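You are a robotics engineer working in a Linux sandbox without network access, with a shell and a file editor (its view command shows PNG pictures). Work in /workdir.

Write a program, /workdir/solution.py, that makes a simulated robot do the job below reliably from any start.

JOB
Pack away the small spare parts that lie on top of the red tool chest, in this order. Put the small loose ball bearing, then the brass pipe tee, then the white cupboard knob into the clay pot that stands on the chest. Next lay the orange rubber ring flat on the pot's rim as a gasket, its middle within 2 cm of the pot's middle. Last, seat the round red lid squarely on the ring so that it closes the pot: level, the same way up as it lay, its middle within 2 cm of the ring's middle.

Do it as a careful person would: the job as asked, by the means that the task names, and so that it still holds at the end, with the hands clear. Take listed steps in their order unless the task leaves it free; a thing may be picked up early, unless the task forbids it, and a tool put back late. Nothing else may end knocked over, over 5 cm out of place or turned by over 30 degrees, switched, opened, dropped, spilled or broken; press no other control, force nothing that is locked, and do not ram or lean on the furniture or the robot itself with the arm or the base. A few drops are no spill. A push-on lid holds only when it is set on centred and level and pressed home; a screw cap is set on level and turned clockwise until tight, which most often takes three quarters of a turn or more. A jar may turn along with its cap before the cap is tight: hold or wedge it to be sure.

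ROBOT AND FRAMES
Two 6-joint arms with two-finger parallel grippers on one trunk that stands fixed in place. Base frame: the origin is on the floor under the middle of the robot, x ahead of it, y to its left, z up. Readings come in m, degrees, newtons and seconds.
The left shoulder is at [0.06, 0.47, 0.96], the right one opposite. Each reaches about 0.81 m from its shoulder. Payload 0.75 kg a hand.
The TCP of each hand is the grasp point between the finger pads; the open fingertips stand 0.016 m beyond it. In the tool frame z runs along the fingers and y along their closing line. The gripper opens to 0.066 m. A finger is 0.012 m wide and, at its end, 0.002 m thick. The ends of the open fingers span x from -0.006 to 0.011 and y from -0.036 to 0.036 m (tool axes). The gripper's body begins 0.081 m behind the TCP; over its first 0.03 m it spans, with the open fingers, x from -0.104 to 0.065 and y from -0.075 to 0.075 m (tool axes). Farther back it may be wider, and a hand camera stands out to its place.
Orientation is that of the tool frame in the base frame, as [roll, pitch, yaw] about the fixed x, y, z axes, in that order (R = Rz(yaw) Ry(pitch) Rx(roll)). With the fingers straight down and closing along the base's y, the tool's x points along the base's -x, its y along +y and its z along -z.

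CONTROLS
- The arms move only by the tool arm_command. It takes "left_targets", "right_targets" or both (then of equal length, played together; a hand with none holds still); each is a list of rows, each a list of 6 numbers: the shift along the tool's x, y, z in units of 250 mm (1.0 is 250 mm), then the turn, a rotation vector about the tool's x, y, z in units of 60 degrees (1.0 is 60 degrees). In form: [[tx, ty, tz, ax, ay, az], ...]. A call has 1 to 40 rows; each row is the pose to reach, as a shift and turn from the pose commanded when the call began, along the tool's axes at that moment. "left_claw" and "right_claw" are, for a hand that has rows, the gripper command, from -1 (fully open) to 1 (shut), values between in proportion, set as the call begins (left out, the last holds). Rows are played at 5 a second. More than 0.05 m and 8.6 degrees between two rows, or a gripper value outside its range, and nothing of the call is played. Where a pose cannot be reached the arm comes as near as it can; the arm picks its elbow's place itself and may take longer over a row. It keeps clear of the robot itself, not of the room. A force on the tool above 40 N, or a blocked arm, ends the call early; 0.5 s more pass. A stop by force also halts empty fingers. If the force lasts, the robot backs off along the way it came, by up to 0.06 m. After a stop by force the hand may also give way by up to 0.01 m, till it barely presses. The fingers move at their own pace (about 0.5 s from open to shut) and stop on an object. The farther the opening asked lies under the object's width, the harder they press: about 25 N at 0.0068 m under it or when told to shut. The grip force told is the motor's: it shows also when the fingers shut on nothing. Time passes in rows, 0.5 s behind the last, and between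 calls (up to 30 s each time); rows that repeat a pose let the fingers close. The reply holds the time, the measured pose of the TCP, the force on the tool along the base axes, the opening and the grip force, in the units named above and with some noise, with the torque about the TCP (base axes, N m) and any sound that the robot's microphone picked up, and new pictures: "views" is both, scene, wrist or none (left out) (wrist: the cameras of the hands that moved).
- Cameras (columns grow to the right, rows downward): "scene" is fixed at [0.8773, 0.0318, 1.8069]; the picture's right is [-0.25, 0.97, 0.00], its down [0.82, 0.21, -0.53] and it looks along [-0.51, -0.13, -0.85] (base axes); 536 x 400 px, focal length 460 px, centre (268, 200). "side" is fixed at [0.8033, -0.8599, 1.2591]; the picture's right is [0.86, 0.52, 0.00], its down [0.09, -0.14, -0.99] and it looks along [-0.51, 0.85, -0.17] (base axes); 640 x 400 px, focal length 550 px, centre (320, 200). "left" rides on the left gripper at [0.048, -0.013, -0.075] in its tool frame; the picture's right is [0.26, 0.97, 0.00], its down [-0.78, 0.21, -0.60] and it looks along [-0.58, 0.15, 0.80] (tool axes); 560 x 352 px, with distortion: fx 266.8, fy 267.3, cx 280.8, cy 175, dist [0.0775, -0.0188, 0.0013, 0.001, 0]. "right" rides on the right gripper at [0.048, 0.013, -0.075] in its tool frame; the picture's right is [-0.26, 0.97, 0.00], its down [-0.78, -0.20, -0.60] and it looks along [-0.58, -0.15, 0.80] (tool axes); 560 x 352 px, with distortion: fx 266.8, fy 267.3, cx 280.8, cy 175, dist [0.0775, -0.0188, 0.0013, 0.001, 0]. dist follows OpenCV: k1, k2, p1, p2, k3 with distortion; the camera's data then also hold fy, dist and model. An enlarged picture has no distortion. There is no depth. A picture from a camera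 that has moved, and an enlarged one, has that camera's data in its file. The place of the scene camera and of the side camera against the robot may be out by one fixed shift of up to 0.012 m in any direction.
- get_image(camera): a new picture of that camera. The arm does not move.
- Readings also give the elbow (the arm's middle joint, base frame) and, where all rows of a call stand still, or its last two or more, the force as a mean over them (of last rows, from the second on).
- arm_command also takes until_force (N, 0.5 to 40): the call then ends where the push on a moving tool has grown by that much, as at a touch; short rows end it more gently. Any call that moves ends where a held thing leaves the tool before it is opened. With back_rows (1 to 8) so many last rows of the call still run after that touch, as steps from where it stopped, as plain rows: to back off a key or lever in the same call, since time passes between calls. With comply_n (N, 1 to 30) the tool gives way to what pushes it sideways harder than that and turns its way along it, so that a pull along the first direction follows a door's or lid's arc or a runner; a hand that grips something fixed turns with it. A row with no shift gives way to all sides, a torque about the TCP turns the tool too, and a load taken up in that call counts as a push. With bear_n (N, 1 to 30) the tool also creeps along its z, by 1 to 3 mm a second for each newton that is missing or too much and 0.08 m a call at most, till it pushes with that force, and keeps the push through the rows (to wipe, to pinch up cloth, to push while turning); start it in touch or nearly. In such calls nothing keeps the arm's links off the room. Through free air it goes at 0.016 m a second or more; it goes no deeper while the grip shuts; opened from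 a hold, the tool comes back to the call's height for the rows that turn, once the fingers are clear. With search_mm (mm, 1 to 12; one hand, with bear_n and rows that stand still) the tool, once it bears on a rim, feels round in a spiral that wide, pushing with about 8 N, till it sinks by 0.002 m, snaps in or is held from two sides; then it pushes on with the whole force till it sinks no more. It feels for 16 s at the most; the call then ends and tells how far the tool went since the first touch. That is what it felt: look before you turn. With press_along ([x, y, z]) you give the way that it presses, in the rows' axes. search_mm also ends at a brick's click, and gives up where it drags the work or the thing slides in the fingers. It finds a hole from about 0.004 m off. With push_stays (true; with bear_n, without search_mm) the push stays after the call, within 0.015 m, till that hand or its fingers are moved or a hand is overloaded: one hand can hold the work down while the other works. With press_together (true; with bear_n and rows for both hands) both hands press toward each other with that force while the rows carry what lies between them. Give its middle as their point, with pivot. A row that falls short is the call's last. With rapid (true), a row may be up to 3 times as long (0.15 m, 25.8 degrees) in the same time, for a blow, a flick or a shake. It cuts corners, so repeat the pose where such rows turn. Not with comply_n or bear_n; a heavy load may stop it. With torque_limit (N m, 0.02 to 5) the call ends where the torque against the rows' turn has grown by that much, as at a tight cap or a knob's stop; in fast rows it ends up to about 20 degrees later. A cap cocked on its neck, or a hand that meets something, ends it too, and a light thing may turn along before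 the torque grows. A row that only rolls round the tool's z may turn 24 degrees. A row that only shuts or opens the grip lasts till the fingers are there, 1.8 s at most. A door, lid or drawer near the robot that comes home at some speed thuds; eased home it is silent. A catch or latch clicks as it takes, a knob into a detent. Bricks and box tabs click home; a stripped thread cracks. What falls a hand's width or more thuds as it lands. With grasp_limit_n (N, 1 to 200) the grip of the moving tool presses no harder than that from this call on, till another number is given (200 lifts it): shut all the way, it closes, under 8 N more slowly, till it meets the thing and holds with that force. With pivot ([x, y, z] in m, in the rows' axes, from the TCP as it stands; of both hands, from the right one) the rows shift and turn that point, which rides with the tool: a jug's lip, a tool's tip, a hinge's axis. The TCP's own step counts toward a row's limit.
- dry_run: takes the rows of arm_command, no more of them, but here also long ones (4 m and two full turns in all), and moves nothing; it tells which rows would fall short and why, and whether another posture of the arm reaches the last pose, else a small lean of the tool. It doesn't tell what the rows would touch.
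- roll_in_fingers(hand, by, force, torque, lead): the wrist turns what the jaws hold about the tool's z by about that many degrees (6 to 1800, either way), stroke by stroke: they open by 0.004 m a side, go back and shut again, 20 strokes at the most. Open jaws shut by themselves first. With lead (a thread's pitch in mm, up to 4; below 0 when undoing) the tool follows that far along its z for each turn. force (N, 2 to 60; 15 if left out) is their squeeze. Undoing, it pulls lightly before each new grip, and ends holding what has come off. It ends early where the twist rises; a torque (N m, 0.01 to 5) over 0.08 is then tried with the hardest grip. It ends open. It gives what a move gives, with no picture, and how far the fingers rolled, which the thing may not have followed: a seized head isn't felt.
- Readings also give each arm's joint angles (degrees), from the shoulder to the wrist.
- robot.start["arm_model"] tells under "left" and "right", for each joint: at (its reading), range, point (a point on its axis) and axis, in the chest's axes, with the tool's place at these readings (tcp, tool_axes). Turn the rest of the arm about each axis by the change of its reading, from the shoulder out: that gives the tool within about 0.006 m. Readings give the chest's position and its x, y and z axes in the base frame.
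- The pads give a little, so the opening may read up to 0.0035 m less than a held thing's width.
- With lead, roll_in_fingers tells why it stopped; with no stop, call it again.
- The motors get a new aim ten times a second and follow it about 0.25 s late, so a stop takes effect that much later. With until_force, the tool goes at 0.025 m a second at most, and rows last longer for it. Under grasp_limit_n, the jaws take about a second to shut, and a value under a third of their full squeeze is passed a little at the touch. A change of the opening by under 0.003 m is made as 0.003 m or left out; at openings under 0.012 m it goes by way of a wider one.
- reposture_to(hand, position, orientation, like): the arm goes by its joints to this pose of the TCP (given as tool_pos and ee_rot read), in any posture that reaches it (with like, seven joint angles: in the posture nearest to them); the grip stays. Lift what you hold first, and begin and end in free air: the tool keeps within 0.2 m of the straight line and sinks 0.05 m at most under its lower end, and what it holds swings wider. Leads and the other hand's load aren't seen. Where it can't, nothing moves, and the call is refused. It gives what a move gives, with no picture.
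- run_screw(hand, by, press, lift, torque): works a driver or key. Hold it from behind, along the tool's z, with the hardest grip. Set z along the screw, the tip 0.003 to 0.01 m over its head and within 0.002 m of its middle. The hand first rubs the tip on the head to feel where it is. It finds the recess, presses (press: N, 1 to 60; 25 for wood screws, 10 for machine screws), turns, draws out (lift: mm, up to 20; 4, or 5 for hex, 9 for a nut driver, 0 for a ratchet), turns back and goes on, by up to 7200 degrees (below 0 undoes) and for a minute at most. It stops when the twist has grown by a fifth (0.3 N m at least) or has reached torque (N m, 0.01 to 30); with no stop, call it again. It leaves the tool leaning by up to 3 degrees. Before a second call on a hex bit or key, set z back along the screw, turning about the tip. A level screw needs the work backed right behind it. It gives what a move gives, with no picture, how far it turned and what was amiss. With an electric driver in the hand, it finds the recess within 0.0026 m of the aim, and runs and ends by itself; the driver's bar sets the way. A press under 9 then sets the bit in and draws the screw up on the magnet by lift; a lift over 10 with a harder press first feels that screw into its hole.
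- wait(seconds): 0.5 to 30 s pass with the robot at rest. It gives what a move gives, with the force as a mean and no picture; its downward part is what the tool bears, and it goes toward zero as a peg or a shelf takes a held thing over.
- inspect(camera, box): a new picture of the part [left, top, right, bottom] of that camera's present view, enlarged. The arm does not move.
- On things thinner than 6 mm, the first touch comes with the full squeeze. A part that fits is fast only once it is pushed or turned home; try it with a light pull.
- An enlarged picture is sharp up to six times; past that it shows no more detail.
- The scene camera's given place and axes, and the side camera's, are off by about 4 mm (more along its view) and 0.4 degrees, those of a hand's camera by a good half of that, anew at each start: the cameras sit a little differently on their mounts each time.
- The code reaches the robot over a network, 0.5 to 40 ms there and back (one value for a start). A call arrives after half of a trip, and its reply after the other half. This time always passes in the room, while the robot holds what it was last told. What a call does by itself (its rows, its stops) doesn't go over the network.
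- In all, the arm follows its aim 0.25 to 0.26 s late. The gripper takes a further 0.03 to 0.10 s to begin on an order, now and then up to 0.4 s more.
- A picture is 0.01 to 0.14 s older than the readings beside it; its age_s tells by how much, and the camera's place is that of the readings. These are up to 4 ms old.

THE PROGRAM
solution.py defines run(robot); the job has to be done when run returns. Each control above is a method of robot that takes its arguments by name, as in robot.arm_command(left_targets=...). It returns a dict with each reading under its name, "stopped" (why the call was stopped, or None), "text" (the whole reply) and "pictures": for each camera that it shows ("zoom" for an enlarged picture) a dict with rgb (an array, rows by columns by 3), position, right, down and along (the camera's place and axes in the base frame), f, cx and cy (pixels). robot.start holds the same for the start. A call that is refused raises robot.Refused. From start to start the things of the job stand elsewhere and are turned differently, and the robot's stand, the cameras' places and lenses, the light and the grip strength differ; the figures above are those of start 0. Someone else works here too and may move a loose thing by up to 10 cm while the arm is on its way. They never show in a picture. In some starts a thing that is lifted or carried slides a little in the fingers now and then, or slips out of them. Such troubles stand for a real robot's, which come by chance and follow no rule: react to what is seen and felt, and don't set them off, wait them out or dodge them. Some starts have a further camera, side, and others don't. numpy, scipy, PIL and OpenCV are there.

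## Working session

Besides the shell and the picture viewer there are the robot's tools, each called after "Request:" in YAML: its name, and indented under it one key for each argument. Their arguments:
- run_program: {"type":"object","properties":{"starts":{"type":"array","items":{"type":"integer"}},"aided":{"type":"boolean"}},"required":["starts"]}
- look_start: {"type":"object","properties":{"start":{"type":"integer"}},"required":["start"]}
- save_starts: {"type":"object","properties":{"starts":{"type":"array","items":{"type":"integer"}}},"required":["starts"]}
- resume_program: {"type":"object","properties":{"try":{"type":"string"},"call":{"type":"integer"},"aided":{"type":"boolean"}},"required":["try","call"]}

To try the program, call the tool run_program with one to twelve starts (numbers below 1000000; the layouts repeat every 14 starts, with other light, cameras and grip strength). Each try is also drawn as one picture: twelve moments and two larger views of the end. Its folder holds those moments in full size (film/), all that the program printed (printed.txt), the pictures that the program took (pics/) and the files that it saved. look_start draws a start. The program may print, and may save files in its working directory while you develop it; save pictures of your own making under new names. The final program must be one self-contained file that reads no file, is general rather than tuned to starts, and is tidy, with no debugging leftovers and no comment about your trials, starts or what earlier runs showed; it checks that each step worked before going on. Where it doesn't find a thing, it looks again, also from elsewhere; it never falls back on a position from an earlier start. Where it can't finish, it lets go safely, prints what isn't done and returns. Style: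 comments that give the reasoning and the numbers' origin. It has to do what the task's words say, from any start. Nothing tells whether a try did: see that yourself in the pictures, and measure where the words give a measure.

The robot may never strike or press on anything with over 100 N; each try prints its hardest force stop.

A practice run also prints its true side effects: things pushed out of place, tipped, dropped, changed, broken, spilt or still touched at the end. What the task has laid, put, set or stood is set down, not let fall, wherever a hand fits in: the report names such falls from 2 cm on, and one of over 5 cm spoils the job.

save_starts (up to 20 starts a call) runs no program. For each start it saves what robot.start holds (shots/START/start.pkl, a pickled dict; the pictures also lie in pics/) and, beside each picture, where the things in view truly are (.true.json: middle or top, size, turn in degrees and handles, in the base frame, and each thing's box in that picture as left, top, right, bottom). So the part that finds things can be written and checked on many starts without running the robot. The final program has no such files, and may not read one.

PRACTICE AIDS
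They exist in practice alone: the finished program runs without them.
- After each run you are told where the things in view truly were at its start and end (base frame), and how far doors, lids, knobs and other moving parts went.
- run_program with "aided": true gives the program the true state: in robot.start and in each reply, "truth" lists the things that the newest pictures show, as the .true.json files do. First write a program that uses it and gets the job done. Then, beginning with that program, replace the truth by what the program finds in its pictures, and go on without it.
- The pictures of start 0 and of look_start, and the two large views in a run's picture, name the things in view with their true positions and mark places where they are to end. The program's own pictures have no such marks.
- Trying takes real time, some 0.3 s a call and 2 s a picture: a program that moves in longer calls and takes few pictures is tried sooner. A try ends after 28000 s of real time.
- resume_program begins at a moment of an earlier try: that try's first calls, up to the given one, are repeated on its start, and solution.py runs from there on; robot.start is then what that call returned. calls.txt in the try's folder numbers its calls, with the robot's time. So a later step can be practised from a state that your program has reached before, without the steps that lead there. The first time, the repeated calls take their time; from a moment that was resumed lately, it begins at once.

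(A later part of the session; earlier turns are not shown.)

```bash
cd /workdir; cat dev/p5_job.py
```

```text
# ---------------------------------------------------------------- the job

ORDER = (BEARING, TEE, KNOB, RING, LID)
SLOW, BRISK = 0.04, 0.12    # m/s: near things, and in free air
# Leaning more, the fingers hardly get into the pot and the camera looks past the chest.
MOST_LEAN = 31 * DEG
ATTEMPTS = 12               # for each thing; passing it from arm to arm takes one, too


def parking(arm):
    """Beside the robot and out of the scene camera's way, with the floor behind the fingers."""
    side = np.sign(SHOULDERS[arm.name][1])
    return Pose(np.array([0.25, side * 0.62, 1.10]), hand_axes(side * 40 * DEG, -15 * DEG))


def spread_about(pivot, origin, shift, spin):
    """Covariance of a pose at origin that may shift, and turn about a pivot."""
    lever = np.eye(6)
    lever[:3, 3:] = np.cross(np.eye(3), origin - pivot).T
    return lever @ spread(shift, spin) @ lever.T


def alike(one, other, distance, angle):
    return norm(one.p - other.p) < distance and norm(turn_vector(one.R @ other.R.T)) < angle


class Job:
    def __init__(self, robot):
        self.robot, self.world = robot, World()
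        self.arms = self.world.arms = [Arm(name, robot, self.world) for name in SHOULDERS]
        self.scene = FixedCamera("scene", self.world.belief)
        self.overview = View(robot.start["pictures"]["scene"], self.scene, self.arms)
        self.things = self.world.things
        self.pot, self.ring, self.lid = (self.things[kind] for kind in (POT, RING, LID))
        self.packed = []    # the things that are in or on the pot
        self.tried = []     # the tool's poses in earlier attempts to grip this thing
        self.attempts = dict.fromkeys(self.things.values(), 0)

    # ------------------------------------------------------------ looking

    def look(self):
        reply = self.robot.get_image(camera="scene")
        self.overview = View(reply["pictures"]["scene"], self.scene, self.arms)
        return self.overview

    def zoom(self, point, radius):
        """The scene camera's enlarged view of that radius round a point; None if out of view."""
        lens = self.world.lens(self.overview)
        half = radius * lens.focal[0] / lens.depth(point)
        pixel = lens.project(point)
        if not lens.shows(pixel, -0.5 * half):
            return None
        pixel = np.clip(pixel, half, lens.size - half)
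        box = [int(v) for v in (*(pixel - half), *(pixel + half))]
        reply = self.robot.inspect(camera="scene", box=box)
        return View(reply["pictures"]["zoom"], self.scene, self.arms)

    def zoom_on_pot(self):
        return self.zoom(self.pot.last + POT_HEIGHT * UP, 0.075)

    def peer(self, point):
        """A free hand's view down at a point on the mat; None if none gets there. The hand that
        is over the chest already is asked first."""
        for arm in sorted(self.arms, key=lambda arm: norm(point - arm.tool.p)):
            pose = plan_view(arm, point)
            if pose and not self.held_by(arm):
                return self.travel(arm, pose, FULL_GAP, look=True)
        return None

    def lost(self, things):
        return [thing for thing in things if thing.rest is None and thing not in self.packed]

    def forget(self, thing):
        """A thing's place is no longer known, nor that of what lies on it."""
        stack = [self.pot, *(top for top in (self.ring, self.lid) if top.on_pot)]
        for lost in stack[stack.index(thing):] if thing in stack else [thing]:
            lost.forget()
            if lost in self.packed:
                self.packed.remove(lost)

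    def learn(self, view):
        """Track a view and forget the places that have turned out empty; gives what is seen."""
        seen, missing = self.world.track(view) if view else ({}, ())
        for thing in missing:
            if not thing.holder:
                self.forget(thing)
        # The fingers' gap tells whether a thing is still held, but not for the lid's thin wall.
        if self.lid.holder and self.lid in missing:
            raise Slip("it is no longer seen in the fingers")
        return seen

    def find(self, view, thing):
        """Search a view for a thing: on the mat and, if its turn has come, on the pot."""
        if view is None or self.world.find(view, thing):
            return view is not None
        if (thing not in (self.ring, self.lid) or self.to_do()[0] is not thing
                or self.pot.rest is None or not self.attempts[thing]):
            return False
        seat, lens = self.seat_of(thing), self.world.lens(view)
        return lens.shows(lens.project(seat)) and self.world.try_places(
            view, thing, [(thing.kind, point, 0) for point in [seat, *(seat + circle(18, 0, 6))]])

    def search_views(self, near):
        """Ever more laborious views of the mat, those around a point first."""
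        spots = self.world.mat(grid((-0.14, 0, 0.14), (-0.24, -0.08, 0.08, 0.24), 0))
        spots = sorted(spots, key=lambda spot: norm(spot - near))
        for spot in [near] + spots[:3]:
            yield self.zoom(spot, 0.11)
        for arm in self.arms:
            self.stand_back(arm)
        yield self.look()
        for spot in [near] + spots:
            yield self.zoom(spot, 0.11)
        # What hides behind the pot shows from the robot's side.
        yield from map(self.peer, [near] + spots)

    def locate(self, needed):
        """Look for all things whose place is not known, until the needed ones are found.
        Gives those of them that no view shows."""
        def scan(view):
            self.learn(view)
            for thing in self.lost(self.things.values()):
                self.find(view, thing)
            return not self.lost(needed)

        if not scan(self.look()):
            near = [t.last for t in self.lost(needed) + [self.pot] if t.last is not None]
            any(map(scan, self.search_views(near[0] if near else self.world.mat.p)))
        return self.lost(needed)

    def expect(self, thing, views):
        """Learn from views until one shows a thing in its place; else it has to be sought."""
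        if not any(thing in self.learn(view) for view in views):
            self.forget(thing)
            raise Trouble(f"the {thing.kind.name} is not seen where it was")

    def is_in_pot(self, thing):
        """Whether a part that has left the fingers near the pot shows in it, and not beside it."""
        if (thing in (self.ring, self.lid) or thing.rest or thing.last is None or not self.pot.rest
                or norm(thing.last - self.pot.last) > 0.08):
            return False
        view = self.peer(self.pot.last)
        return (self.pot in self.learn(view) and self.world.shows_in_pot(view, thing.postures[0])
                and not self.find(self.zoom(self.pot.last, 0.11), thing))

    def offset_on_pot(self, thing):
        """How far ring or lid is off its seat, once its outline fits level at the seat's height."""
        def views():
            yield self.zoom_on_pot()
            yield self.peer(self.pot.last)
            for arm in self.arms:
                self.stand_back(arm)
            yield self.zoom_on_pot()

        self.expect(thing, views())
        return norm((thing.pose.p - self.seat_of(thing))[:2])

    # ------------------------------------------------------------ moving

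    def held_by(self, arm):
        return next((t for t in self.things.values() if t.holder is arm), None)

    def too_low_by(self, arm, pose):
        """How much higher the hand has to be to travel. A load goes no higher than the things
        around it ask, so that it has not far to fall if it slips."""
        thing = self.held_by(arm)
        if not thing or self.lost(self.things.values()):
            return CRUISE - pose(TIP)[2]
        return lift_needed(pose(np.vstack([hand_skin(arm.gap), thing.load])), self.posts(thing))

    def raised(self, arm, pose):
        return lifted(arm, pose, max(self.too_low_by(arm, pose), 0))

    def rise(self, arm, look=False):
        """Up to where the hand can travel; the first 12 mm slowly and straight."""
        if self.too_low_by(arm, arm.tool) < 0.012:
            return None
        if arm.reaches(arm.tool.shifted(0.012 * UP), spare=-0.004):
            arm.line(arm.tool.shifted(0.012 * UP), SLOW)
        return arm.line(self.raised(arm, arm.tool), BRISK, look=look)

    def cruise(self, arm, goal, gap=None, look=False):
        """Go by the joints, which never leaves the reach, at the height that each place asks."""
        self.rise(arm)
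        end, laden = arm.joints_for(goal), bool(self.held_by(arm))
        rows = int(max(norm(goal.p - arm.tool.p) / 0.025,
                       np.abs(end - arm.joints).max() / (6 * DEG))) + 2
        path = []
        for part in 0.5 - 0.5 * np.cos(np.linspace(0, np.pi, rows + 1)[1:-1]):
            pose = arm.tool_at(arm.joints + part * (end - arm.joints))
            lift = self.too_low_by(arm, pose)
            path.append(arm.joints_for(lifted(arm, pose, lift) if laden or lift > 0 else pose))
        return arm.follow(path + [end], gap, look)

    def stand_back(self, arm):
        """Park; with something in the hand, stay over the mat in case it slips."""
        goal = parking(arm)
        if self.held_by(arm):
            corner = self.world.mat(np.array([-0.13, np.sign(goal.p[1]) * 0.24, 0]))
            goal = self.raised(arm, tips_at(corner, hand_axes(heading_from(arm.name, corner), 0)))
        if norm(goal.p - arm.tool.p) > 0.03:
            self.cruise(arm, goal)

    def travel(self, arm, goal, gap=None, look=False):
        """Only one arm is over the chest at a time."""
        for other in self.arms:
            if other is not arm:
                self.stand_back(other)
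        return self.cruise(arm, goal, gap, look)

    # ------------------------------------------------------------ choosing

    def seat_of(self, thing):
        """The point where the ring's or the lid's foot belongs."""
        if thing is self.lid:
            return np.append(self.ring.pose.p[:2], TOP + POT_HEIGHT + RING_HEIGHT)
        return self.pot.pose.p + POT_HEIGHT * UP

    def lean_at_pot(self, arm):
        return lean_to_reach(arm, self.pot.pose.p + (POT_HEIGHT - 0.01) * UP)

    def posts(self, thing, at_pot=False):
        """What a hand that handles this thing has to keep clear of."""
        spared = [thing, self.pot, *self.packed] if at_pot else [thing]
        return posts_of(other for other in self.world.placed() if other not in spared)

    def free_spots(self, thing, arms):
        """Spots on the mat with room for a thing, those first that these arms reach best."""
        posts = self.posts(thing)
        size = MM * max(np.hypot(x, y) + radius for x, y, radius, _ in thing.kind.posts)
        costs = []
        # The spots keep 45 mm from the mat's edges.
        for spot in self.world.mat(grid(np.arange(-0.16, 0.1, 0.025),
                                        np.arange(-0.275, 0.28, 0.025), 0)):
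            room = clearance(spot[None] - UP, posts) - size
            if room > 0.015:
                leans = sum(lean_to_reach(arm, spot) for arm in arms)
                costs.append((leans / (10 * DEG) + 8 * ramp(room, 0.065, 0.015), spot))
        return [spot for cost, spot in sorted(costs, key=lambda entry: entry[0]) if cost < np.inf]

    def choose_grip(self, thing):
        """A grip with which that arm can finish the step or, failing that, pass the thing on."""
        leans = {arm: self.lean_at_pot(arm) for arm in self.arms}
        nearest = min(self.arms, key=leans.get)
        pose, posts = thing.pose, self.posts(thing, thing.on_pot)

        def plan(arms, goal):
            costs = {}

            def onward(grip, tilt):
                tool, held = pose * grip.local, grip.local.inverse() * thing.kind.upright
                # The ring is so thin that over the pot's rim the fingers would take both.
                out = norm((tool(TIP) - self.pot.pose.p)[:2])
                if thing is self.ring and thing.on_pot and -0.005 < POT_RIM - out < 0.012:
                    return np.inf
                key = (grip.arm, *held.R[:, 2].round(2), held.p[1] > 0)
                if goal is None:
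                    # Taken with the lean that the pot asks for, a part stays level all the way;
                    # one that slips out aslant lands on edge and rolls off.
                    costs[key] = (leans[grip.arm] + 1.5 * abs(tilt - leans[grip.arm])) / (6 * DEG)
                elif key not in costs:
                    # 15 mm of reach are kept for how the thing comes to sit in the fingers.
                    costs[key] = plan_level(grip.arm, held, goal, 0.015)[0]
                # A grip that has failed here gives way to another.
                return costs[key] + 3 * sum(alike(tool, old, 0.02, 25 * DEG) for old in self.tried)

            return plan_grip(arms, thing.kind, pose, posts, onward)

        grip = plan([arm for arm in self.arms if arm is nearest or leans[arm] < MOST_LEAN],
                    self.seat_of(thing) if thing in (self.ring, self.lid) else None)
        for spot in [] if grip else self.free_spots(thing, self.arms)[:30:6]:
            grip = grip or plan(self.arms, spot)
        if grip is None:
            # From afar its posture may have been mistaken.
            self.forget(thing)
            self.find(self.peer(thing.last), thing)
            raise Trouble("no arm can get at it")
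        return grip

    # ------------------------------------------------------------ steps

    def prepare(self):
        """Park, learn how the hands' cameras sit, and find the mat and the things on it."""
        for arm in self.arms:
            for tilt in (0, -12, 12):
                pose = parking(arm)
                pose = Pose(pose.p, pose.R @ turn_y(tilt * DEG))
                if self.world.fit_fingers(self.cruise(arm, pose, FULL_GAP, look=True)):
                    break
        if not (self.world.mat or any(self.world.find_mat(self.look()) for _ in range(3))):
            raise GiveUp("the chest's top is not in view")
        self.locate(list(self.things.values()))

    def pick(self, thing):
        grip = self.choose_grip(thing)
        arm, planned, posture = grip.arm, thing.pose, thing.kind
        self.tried.append(planned * grip.local)

        def goal(back=0.0):
            return drawn_back(arm, thing.pose * grip.local, back)

        def check(view):
            """Someone may have moved it meanwhile; then this view is the first to search."""
            if thing not in self.learn(view):
                self.forget(thing)
                if not (self.find(view, thing) or self.find(self.zoom(thing.last, 0.11), thing)):
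                    raise Trouble("it is not seen where it was")
            if thing.kind is not posture or not alike(thing.pose, planned, 0.02, 15 * DEG):
                raise Trouble("it lies otherwise than the grip was planned for")

        check(self.travel(arm, hover(arm, goal()), FULL_GAP, look=True))
        if arm.tool(TIP)[2] > goal(0.06)(TIP)[2]:
            check(arm.line(goal(0.05), BRISK, look=True))
        check(arm.line(goal(0.028), SLOW, gap=grip.opening, look=True))
        arm.arrive(goal(0.012), SLOW)
        if thing.kind is RING and not thing.on_pot:
            # Its wall is 3 mm high, so the tips have to be right down on the mat.
            arm.bear_down(goal(), SLOW)
        else:
            arm.line(goal(), SLOW, touching=True)
        if arm.tool(TIP)[2] - goal()(TIP)[2] > 0.005:
            self.forget(thing)
            raise Trouble("the fingers do not get down beside it")
        arm.set_gap(0)
        # The pads give, so the gap reads up to 3.5 mm less than the width.
        if not -0.005 < arm.gap - grip.width < 0.003:
            arm.set_gap(grip.opening)
            self.forget(thing)
            raise Trouble("the fingers missed it")
        # Closing has drawn the thing onto the hand's middle plane, and may have turned it.
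        held = arm.tool.inverse() * thing.pose
        held.p[1] = grip.local.inverse().p[1]
        held, thing.kind = held * thing.kind.upright, thing.postures[0]
        thing.put(held, spread_about(TIP, held.p, (1.5, 0.7, 1.5), 4),
                  spread_about(TIP, held.p, (2, 0.3, 2), 4), arm)
        thing.width = grip.width
        self.learn(self.rise(arm, look=True))
        self.check_hold(thing)
        self.tried.pop()

    def check_hold(self, thing):
        if thing is not self.lid and thing.holder.gap < 0.3 * thing.width:
            raise Slip("the fingers have shut on nothing")

    def carry(self, thing, plan, check):
        """Take a held thing to above the tool's pose that plan() gives, and plan anew if it has
        slid in the fingers meanwhile. Gives that pose; None if there is none within reach."""
        arm = thing.holder
        for _ in range(3):
            held, tool = thing.local, plan()
            if tool is None:
                break
            check(self.travel(arm, self.raised(arm, tool), look=True))
            if alike(held, thing.local, 0.003, 5 * DEG):
                break
        return tool

    def put_in_pot(self, thing):
        """Lower a part as far as the fingers fit, and let go. False if the arm can't reach."""
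        arm, pot, planned = thing.holder, self.pot, self.pot.pose.p
        gap = max(thing.width, arm.gap) + 0.004
        # The parts already in the pot could lie on top of each other.
        lowest = TOP + POT_FLOOR + sum(part.kind.posts[-1][3] * MM for part in self.packed)
        posts = self.posts(thing, at_pot=True)

        def goal(height):
            return lifted(arm, tool.shifted(pot.pose.p - planned), height)

        def check(view):
            self.check_hold(thing)
            self.expect(pot, (look() for look in (lambda: view, self.zoom_on_pot)))

        tool = self.carry(thing, lambda: plan_drop(arm, thing.load, gap, planned, lowest, posts),
                          check)
        if tool is None:
            return False
        # This much higher the load is 8 mm clear of the rim.
        outside = TOP + POT_HEIGHT + 0.008 - tool(thing.load)[:, 2].min()
        for height in (outside, outside / 2):
            check(arm.line(goal(height), SLOW, look=True))
        arm.line(goal(0), SLOW, touching=True)
        self.check_hold(thing)
        arm.set_gap(gap)
        thing.forget()
        arm.line(goal(outside / 2), SLOW)
        # It may have slid under another part. Let go below the rim, it is inside all the same,
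        # unless a search of the mat finds it.
        if self.is_in_pot(thing) or self.locate([thing]):
            self.packed.append(thing)
        return True

    def lay_down(self, thing, seat, bases=()):
        """Set the held thing down level with its foot at seat(), on the mat or on the bases.
        False if the arm can't reach."""
        arm, opening = thing.holder, thing.width + 0.009
        posts = self.posts(thing, at_pot=bool(bases))

        def plan():
            return plan_level(arm, thing.local, seat(), 0.002,
                              lambda tool: crowding(arm, tool, opening, posts))[1]

        def goal(height):
            return Pose(seat() + height * UP - tool.R @ thing.local.p, tool.R)

        def check(view):
            self.learn(view)
            if bases:
                self.learn(self.zoom_on_pot())
            self.check_hold(thing)
            if self.lost(bases):
                raise Trouble("its seat is not where it was")

        tool = self.carry(thing, plan, check)
        if tool is None:
            return False
        check(arm.line(goal(0.012), SLOW, look=True))
        for tries_left in (2, 1, 0):
            arm.arrive(goal(0.007), SLOW)
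            # Aiming 3 mm low makes a sure touch of no more than 1.5 N.
            check(arm.line(goal(-0.003), SLOW, look=True, touching=True))
            off = thing.pose.p - seat()
            if not (bases and tries_left) or (norm(off[:2]) < 0.002 and off[2] < 0.004):
                break
            arm.line(arm.tool.shifted(0.008 * UP), SLOW)
        pose = thing.pose
        arm.set_gap(opening)
        thing.lay(np.append(pose.p[:2], seat()[2]), np.arctan2(pose.R[1, 0], pose.R[0, 0]), 2)
        self.rise(arm)
        self.learn(arm.set_gap(FULL_GAP, look=True))
        return True

    def set_aside(self, thing):
        """Put the held thing on the mat; if possible, where the arm nearest the pot can take it."""
        taker = min(self.arms, key=self.lean_at_pot) if self.pot.rest else thing.holder
        spots = self.free_spots(thing, {taker, thing.holder})[:80:2]
        handy = (spot for spot in spots
                 if plan_grip([taker], thing.kind, Pose(spot, thing.pose.R), self.posts(thing)))
        if not any(self.lay_down(thing, lambda: spot) for spot in chain(handy, spots)):
            raise Trouble("there is no spot to put it down")

    def let_go(self, thing):
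        """The last resort: lower the held thing where it is until it rests, and open."""
        arm = thing.holder
        height = arm.tool(thing.load)[:, 2].min() - TOP
        for _ in range(int(height / 0.005) + 1):
            goal = arm.tool.shifted(-0.005 * UP)
            arm.line(goal, SLOW, touching=True)
            if (arm.tool.p - goal.p)[2] > 0.004:
                break
        arm.set_gap(thing.width + 0.009)
        thing.forget()

    def is_seated(self, thing):
        """The task allows 20 mm. Beyond 5 mm the lid leaves a gap, which is worth a few more
        attempts; the ring can't be taken up from the rim unless it overhangs by 12 mm."""
        strict = thing is self.lid and self.attempts[thing] < 6
        return self.offset_on_pot(thing) < (0.005 if strict else 0.014)

    def advance(self, thing):
        """One attempt at getting a thing to its place."""
        for other in map(self.held_by, self.arms):
            if other not in (None, thing):
                self.set_aside(other)
        if self.is_in_pot(thing):
            self.packed.append(thing)
            return
        unseen = self.locate([thing, self.pot])
        if unseen and self.locate(unseen):
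            raise GiveUp(f"no view shows the {unseen[0].kind.name}")
        if thing is not self.to_do()[0]:
            return
        if thing.on_pot and self.is_seated(thing):
            self.packed.append(thing)
            return
        if not thing.holder:
            # A lid that has slipped may have struck the ring on its way.
            if thing is self.lid and not thing.on_pot and not self.is_seated(self.ring):
                self.packed.remove(self.ring)
                return
            self.pick(thing)
        leans = [self.lean_at_pot(arm) for arm in self.arms]
        if self.lean_at_pot(thing.holder) <= max(MOST_LEAN, min(leans)):
            if thing in (self.ring, self.lid):
                bases = [self.pot, self.ring] if thing is self.lid else [self.pot]
                if self.lay_down(thing, lambda: self.seat_of(thing), bases):
                    return
            elif self.put_in_pot(thing):
                return
        self.set_aside(thing)

    def to_do(self):
        return [self.things[kind] for kind in ORDER if self.things[kind] not in self.packed]

    def attempt(self, label, step, *arguments):
        """Run a step; if it fails, say why and get the hands clear."""
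        try:
            step(*arguments)
            return True
        except (Trouble, self.robot.Refused) as trouble:
            print(f"{label}: {trouble}")
            if isinstance(trouble, Slip):
                for thing in filter(None, map(self.held_by, self.arms)):
                    thing.forget()
        if step != self.rise:
            for arm in self.arms:
                self.attempt("lifting clear", self.rise, arm)
        return False

    def work(self):
        if not any(self.attempt("preparing", self.prepare) for _ in range(3)):
            raise GiveUp("the arms do not get to their starting places")
        while self.to_do():
            thing = self.to_do()[0]
            self.attempts[thing] += 1
            if self.attempts[thing] > ATTEMPTS:
                raise GiveUp(f"the {thing.kind.name} could not be put in its place")
            self.attempt(thing.kind.name, self.advance, thing)

    def finish(self):
        """Set down what is still held, and take both hands away from the chest."""
        for arm in self.arms:
            for step in (self.set_aside, self.set_aside, self.let_go):
                if self.held_by(arm):
                    self.attempt("putting down", step, self.held_by(arm))
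            any(self.attempt("parking", self.stand_back, arm) for _ in range(3))


def run(robot):
    job = Job(robot)
    try:
        job.work()
    except GiveUp as reason:
        print(f"Stopping: {reason}.")
    finally:
        job.finish()
    if job.to_do():
        print("Not in place:", ", ".join(thing.kind.name for thing in job.to_do()))
    else:
        print("The three parts are in the pot, and ring and lid close it.")
```

```bash
cd /workdir; cat dev/p2_vision.py | head -380
```

```text
# ---------------------------------------------------------------- pictures

class Lens:
    """A camera at a pose (x right, y down, z along) with a picture's intrinsics."""

    def __init__(self, pose, picture):
        self.pose = pose
        self.focal = np.array([picture["f"], picture.get("fy", picture["f"])])
        self.centre = np.array([picture["cx"], picture["cy"]])
        self.dist = picture.get("dist")
        self.size = np.array(picture["rgb"].shape[1::-1])

    def depth(self, points):
        return (points - self.pose.p) @ self.pose.R[:, 2]

    def detail(self, points):
        """Pixels per millimetre."""
        return MM * self.focal[0] / np.maximum(self.depth(points), 0.004)

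    def project(self, points):
        local = (points - self.pose.p) @ self.pose.R
        xy = local[..., :2] / np.maximum(local[..., 2:], 0.004)
        if self.dist is not None:
            k1, k2, p1, p2, k3 = self.dist
            # The polynomial holds only within the picture; beyond it, it is kept constant.
            x, y = np.clip(xy[..., 0], -1.3, 1.3), np.clip(xy[..., 1], -0.9, 0.9)
            r2 = x * x + y * y
            xy = (xy * (1 + r2 * (k1 + r2 * (k2 + r2 * k3)))[..., None]
                  + np.stack([2 * p1 * x * y + p2 * (r2 + 2 * x * x),
                              p1 * (r2 + 2 * y * y) + 2 * p2 * x * y], -1))
        return self.centre + self.focal * xy

    def on_level(self, pixel, near):
        """The point at near's height that shows at pixel (Newton steps from near)."""
        point = np.array(near, float)
        for _ in range(4):
            uv = self.project(point + MM * np.array([[0, 0, 0], [1, 0, 0], [0, 1, 0]]))
            point[:2] += MM * np.linalg.lstsq((uv[1:] - uv[0]).T, pixel - uv[0], rcond=None)[0]
        return point

    def shows(self, pixels, margin=3):
        return np.all((pixels > margin) & (pixels < self.size - 1 - margin), axis=-1)


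def hull_of(pixels):
    return cv2.convexHull(pixels.astype(np.float32), returnPoints=False)[:, 0]


def outward_normals(polygon):
    edges = np.roll(polygon, -1, 0) - polygon
    normals = edges[:, ::-1] * [1, -1] / (norm(edges, 1)[:, None] + 1e-9)
    return normals * np.sign(np.sum(normals * (polygon - polygon.mean(0))) + 1e-9)


def within(polygon, pixels, margin):
    normals = outward_normals(polygon)
    return np.all(pixels @ normals.T - np.sum(normals * polygon, 1) < margin, axis=1)


def hole_outline(figure, pose, lens):
    """A hole's visible edge: its points, the normals into it, and which lie on its upper circle."""
    upper, lower = pose(figure.hole[0]), pose(figure.hole[1])
    pixels = lens.project(upper)
    normals = -outward_normals(pixels)
    normals = normals + np.roll(normals, 1, 0)
    normals /= norm(normals, 1)[:, None] + 1e-9
    on_upper = np.sum((pixels - lens.project(lower)) * normals, 1) > 0
    return np.where(on_upper[:, None], upper, lower), normals, on_upper


def outline(figure, pose, lens, backdrop=()):
    """Points on a figure's outline, some 4 px apart, and the outward normals in the picture.
    Before the backdrop (hulls of its own colour) the outer edge is left out."""
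    polygons, pieces = [], []
    for hull in figure.hulls:
        points = pose(hull)
        pixels = lens.project(points)
        order = hull_of(pixels)
        points, polygon = points[order], pixels[order]
        lengths = norm(np.roll(polygon, -1, 0) - polygon, 1) + 1e-9
        ends = np.concatenate([[0], np.cumsum(lengths)])
        count = int(np.clip(ends[-1] / 4, 16, 80))
        along = (np.arange(count) + 0.5) * ends[-1] / count
        i = np.searchsorted(ends, along) - 1
        t = ((along - ends[i]) / lengths[i])[:, None]
        polygons.append(polygon)
        pieces.append((points[i] * (1 - t) + np.roll(points, -1, 0)[i] * t,
                       outward_normals(polygon)[i]))
    found = []
    for k, (points, normals) in enumerate(pieces):
        free = np.ones(len(points), bool)
        for polygon in polygons[:k] + polygons[k + 1:]:
            free &= ~within(polygon, lens.project(points), 1.5)
        for pixels in map(lens.project, backdrop):
            free &= ~within(pixels[hull_of(pixels)], lens.project(points), -2.0)
        found.append((points[free], normals[free]))
    if figure.hole:
        points, normals, on_upper = hole_outline(figure, pose, lens)
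        sharp = on_upper | figure.through
        found.append((points[sharp], normals[sharp]))
    return np.vstack([f[0] for f in found]), np.vstack([f[1] for f in found])


def fill(mask, pixels, value=1):
    corners = np.clip(pixels[hull_of(pixels)], -4000, 4000)
    cv2.fillConvexPoly(mask, np.round(corners * 8).astype(np.int32), value, shift=3)


def silhouette(figure, pose, lens):
    mask = np.zeros(lens.size[::-1], np.uint8)
    for hull in figure.hulls:
        fill(mask, lens.project(pose(hull)))
    if figure.hole and figure.through:
        fill(mask, lens.project(hole_outline(figure, pose, lens)[0]), 0)
    return mask


def grown(mask, pixels):
    return cv2.dilate(mask, cv2.getStructuringElement(cv2.MORPH_ELLIPSE, (2 * pixels + 1,) * 2))


def ramp(value, low, high):
    return np.clip((value - low) / (high - low), 0, 1)


def find_steps(view, kind, hidden, pixels, normals, span):
    """Along each normal, the offset of the steepest step within span px, and whether there is
    one. The fall of the kind's colour counts most. Any other change stands in where glare
    levels that, but not for a mark, which has other edges right beside it."""
    offsets = np.arange(-span - 1.5, span + 1.6, 0.5)
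    line = np.float32(pixels[:, None] + offsets[None, :, None] * normals[:, None])
    heights = cv2.remap(view.relief(kind.colour), line, None, cv2.INTER_LINEAR)
    fall = heights[:, :-4] - heights[:, 4:]
    if not kind.marks:
        colours = cv2.remap(view.smooth, line, None, cv2.INTER_LINEAR)
        fall = np.maximum(fall, 0.45 * norm(colours[:, :-4] - colours[:, 4:], 2))
    covered = cv2.remap(hidden, line, None, cv2.INTER_NEAREST, borderValue=1)
    fall[(covered[:, :-4] | covered[:, 4:]) > 0] = -1e3
    offsets = offsets[2:-2]
    best = np.argmax(fall * (1 - 0.3 * (offsets / span) ** 2), 1).clip(1, len(offsets) - 2)
    before, peak, after = (fall[np.arange(len(best)), best + k] for k in (-1, 0, 1))
    # 20 levels over 2 px stand well above the grain and the mat's mottle.
    found = (peak > 20) & (np.minimum(before, after) > 0) & (peak > np.maximum(before, after) - 2)
    fine = np.clip((before - after) / np.minimum(before - 2 * peak + after, -1e-3), -1, 1)
    return offsets[best] + 0.25 * fine, found


class View:
    """One picture, with the arms' readings at that moment."""

    # Hue from and to in degrees, with room for overexposure, which turns red and orange
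    # toward yellow; then the least saturation.
    HUES = {"red": (-28, 12, 0.20), "orange": (11, 42, 0.20),
            "gold": (30, 64, 0.27), "green": (75, 180, 0.11)}

    def __init__(self, picture, source, arms):
        self.picture, self.source = picture, source
        self.given = Pose(np.array(picture["position"]),
                          np.column_stack([picture[k] for k in ("right", "down", "along")]))
        self.joints = {arm: arm.joints for arm in arms}
        self.gaps = {arm: arm.gap for arm in arms}
        self.rgb = picture["rgb"].astype(np.float32)
        self.smooth = cv2.GaussianBlur(self.rgb, (0, 0), 0.7)
        self.grey = np.full(3, 90.0, np.float32)
        self._reliefs, self._colours = {}, {}

    def relief(self, colour):
        """An image that is higher on things of that colour than on what lies around them."""
        if colour not in self._reliefs:
            r, g, b = cv2.split(self.rgb)
            if colour == "red":
                # Orange counts against it. It is capped both ways, so that neither a gleam on
                # the lid's wall nor the ring's pale rim makes an edge.
                orange = np.maximum(g - b - 0.1 * (r - g) - 8, 0)
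                image = np.maximum(2 * np.minimum(r - g, 110) - 4 * orange, -20)
            elif colour == "gold":
                # Brass is either deep yellow or gleams white; the cap hides its stripes.
                image = 2.5 * np.minimum(np.maximum(250 * (g - b) / (g + 20), r - 130), 100)
            elif colour == "green":
                image = 4 * g - 3 * r - b
            elif colour == "dark":
                image = -0.7 * (r + g + b)
            else:
                image = 2 * r - b
            self._reliefs[colour] = cv2.GaussianBlur(image, (0, 0), 0.7)
        return self._reliefs[colour]

    def balance(self, mat):
        """Take the mat, which is grey, as the measure of colour cast and brightness."""
        pixels = self.rgb[mat > 0][::7]
        pixels = pixels[np.ptp(pixels, axis=1) < 0.3 * pixels.max(1)] if len(pixels) else pixels
        if len(pixels) > 200:
            self.grey = np.median(pixels, 0)
            self._colours.clear()

    def colour(self, name):
        """How well each pixel shows that colour, from 0 to 1."""
        if name not in self._colours:
            rgb = cv2.GaussianBlur(self.rgb, (0, 0), 0.5)
            # Clipped channels have lost their cast, so the correction fades out toward white.
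            gain = (self.grey.mean() / self.grey) ** (0.7 * ramp(rgb.min(2), 250, 170))[..., None]
            hue, sat, value = cv2.split(cv2.cvtColor(np.float32(rgb * gain), cv2.COLOR_RGB2HSV))
            if name == "white":
                level = min(1.5 * self.grey.mean(), 205)
                match = ramp(sat, 0.26, 0.16) * ramp(value, level - 15, level + 15)
            else:
                low, high, least = self.HUES[name]
                hue = (hue + 90) % 360 - 90
                match = (ramp(hue, low - 2, low + 2) * ramp(hue, high + 3, high - 3)
                         * ramp(sat, least - 0.06, least + 0.06) * ramp(sat * value, 6, 14))
            if name == "orange":
                # Glare bleaches a level orange face to white, so white may be orange.
                match = np.maximum(match, 0.6 * ramp(rgb[..., 0], 230, 245)
                                   * ramp(rgb[..., 1], 195, 215))
            if name == "gold":
                # Gleams count where they lie beside the yellow.
                match = grown(match, 4) * ramp(self.relief(name), 160, 220)
            self._colours[name] = np.float32(match)
        return self._colours[name]


# ---------------------------------------------------------------- what is known

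class Belief:
    """One Gaussian over all small errors: of the things' poses, the cameras and the joints."""

    def __init__(self):
        self.mean, self.cov = np.zeros(0), np.zeros((0, 0))

    def add(self, sigma):
        block = slice(len(self.mean), len(self.mean) + len(sigma))
        self.mean = np.pad(self.mean, (0, len(sigma)))
        self.cov = np.pad(self.cov, (0, len(sigma)))
        self.cov[block, block] = np.diag(np.square(sigma))
        return block

    def fade(self, block, keep, cov):
        """Keep that share of what is known of a block; the rest returns to the prior cov."""
        self.mean[block] *= keep
        self.cov[block, :] *= keep
        self.cov[:, block] *= keep
        self.cov[block, block] += (1 - keep ** 2) * cov


def spread(shift, spin):
    """Covariance of a pose from its standard deviations in mm and degrees."""
    return np.diag(np.concatenate([np.ones(3) * shift * MM, np.ones(3) * spin * DEG]) ** 2)


class FixedCamera:
    def __init__(self, name, belief):
        self.name = name
        # The task: a shift of up to 12 mm, 4 mm more, and 0.4 degrees.
        self.block = belief.add([8 * MM] * 3 + [0.4 * DEG] * 3)

    def camera(self, view, x):
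        """The camera's true pose, and how each error moves it."""
        pose = view.given.nudged(x[self.block])
        twists = np.zeros((len(x), 6))
        twists[self.block] = free_twists(np.eye(3), pose.p)
        return pose, twists


class Thing:
    """A thing with its pose in the base frame or, while it is held, in that hand's tool frame."""

    def __init__(self, kind, belief):
        self.kind, self.belief = kind, belief
        self.postures = [kind, *TOPPLED.get(kind, [])]
        self.block = belief.add(np.zeros(6))
        self.rest = None        # None while its place is not known
        self.last = None        # the spot on the mat where it was last known
        self.holder, self.width = None, 0.0
        self.slack = np.zeros((6, 6))   # how far it may have moved between two pictures

    def put(self, pose, cov, slack, holder=None):
        self.rest, self.slack, self.holder = pose, slack, holder
        self.belief.fade(self.block, 0, cov)

    def lay(self, point, yaw=0.0, doubt=10):
        """It lies at about that point; unless it is propped up, its height and tilt are known."""
        spin, wobble = 10 * (len(self.kind.yaws) > 1), self.kind.wobble
        self.last = np.append(point[:2], TOP)
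        self.put(Pose(np.array(point), turn_z(yaw)),
                 spread((doubt, doubt, 0.3 + wobble / 2), (0.3 + wobble, 0.3 + wobble, spin)),
                 spread((5, 5, wobble / 4), np.array([wobble, wobble, spin]) / 2))

    def forget(self):
        if self.rest is not None:
            self.last = np.append(self.pose.p[:2], TOP)
        self.rest = self.holder = None

    @property
    def local(self):
        if self.rest is None:
            raise Trouble(f"the {self.kind.name} is no longer where it was")
        return self.rest.nudged(self.belief.mean[self.block])

    @property
    def pose(self):
        return self.holder.tool * self.local if self.holder else self.local

    @property
    def load(self):
        """Points on a held thing, in the tool's frame."""
        return self.local(np.vstack(self.kind.body.hulls)[::2])

    @property
    def on_pot(self):
        return self.rest is not None and not self.holder and self.rest.p[2] > TOP + 0.05

    def place(self, view, x):
        """Its pose at the time of a view, and how each error moves it."""
        frame, twists = BASE, np.zeros((len(x), 6))
        if self.holder:
            frame, twists = self.holder.true_tool(view.joints[self.holder], x)
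        pose = frame * self.rest.nudged(x[self.block])
        twists[self.block] = free_twists(frame.R, pose.p)
        return pose, twists

    def outline(self, pose, lens, backdrop):
        if self.kind is RING and self.on_pot:
            # Only its narrower hole tells the ring from the pot's bare rim.
            return hole_outline(RING.body, pose, lens)[:2]
        return outline(self.kind.figure(pose, lens.pose.p), pose, lens, backdrop)


class MatEdge(Thing):
    """A side of the mat, along its own x with the border at +y: a landmark that never moves."""

    def __init__(self, belief, pose, length):
        super().__init__(Kind("mat", Figure([]), "border", []), belief)
        self.points = np.outer(np.linspace(-0.47, 0.47, 40) * length, [1, 0, 0])
        self.put(pose, spread((4, 4, 0.5), (0.1, 0.1, 0.5)), np.zeros((6, 6)))

    def outline(self, pose, lens, backdrop):
        points = pose(self.points)
        points = points[lens.depth(points) > 0.03]
        pixels = lens.project(points)
        along = lens.project(points + MM * pose.R[:, 0]) - pixels
        inward = lens.project(points - MM * pose.R[:, 1]) - pixels
        normals = along[:, ::-1] * [1, -1] / (norm(along, 1)[:, None] + 1e-9)
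        return points, normals * np.sign(np.sum(normals * inward, 1))[:, None]


@dataclass
class Match:
    """How one thing's outline fits a picture."""
    thing: Thing
    pixels: np.ndarray
    jacobian: np.ndarray    # px along the normal for each error in the belief
    offsets: np.ndarray     # px from the outline to the step found in the picture
    found: np.ndarray
    sigma: np.ndarray
    visible: float          # share of the outline

    @property
    def hits(self):
        return int(np.sum(self.found & (np.abs(self.offsets) < 0.8 * self.sigma)))

    @property
    def quality(self):
        return self.hits / max(len(self.offsets), 8)

    def confirms(self, coloured):
        """Whether the thing is there, given the share of its area that shows its colour."""
        if self.thing.kind is RING and self.thing.on_pot:
            # Half of the hole's outline would also fit the pot's bare mouth.
            return self.quality * self.visible > 0.62
        # Blur can wash out a thin mark's colour; then the outline has to fit all the better.
        return self.quality > 0.55 and (isinstance(self.thing, MatEdge) or (
            self.visible > 0.2 and coloured > (0.05 if self.quality > 0.9 else 0.3)))


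class World:
    """Keeps the belief in step with the pictures."""

    def __init__(self):
```

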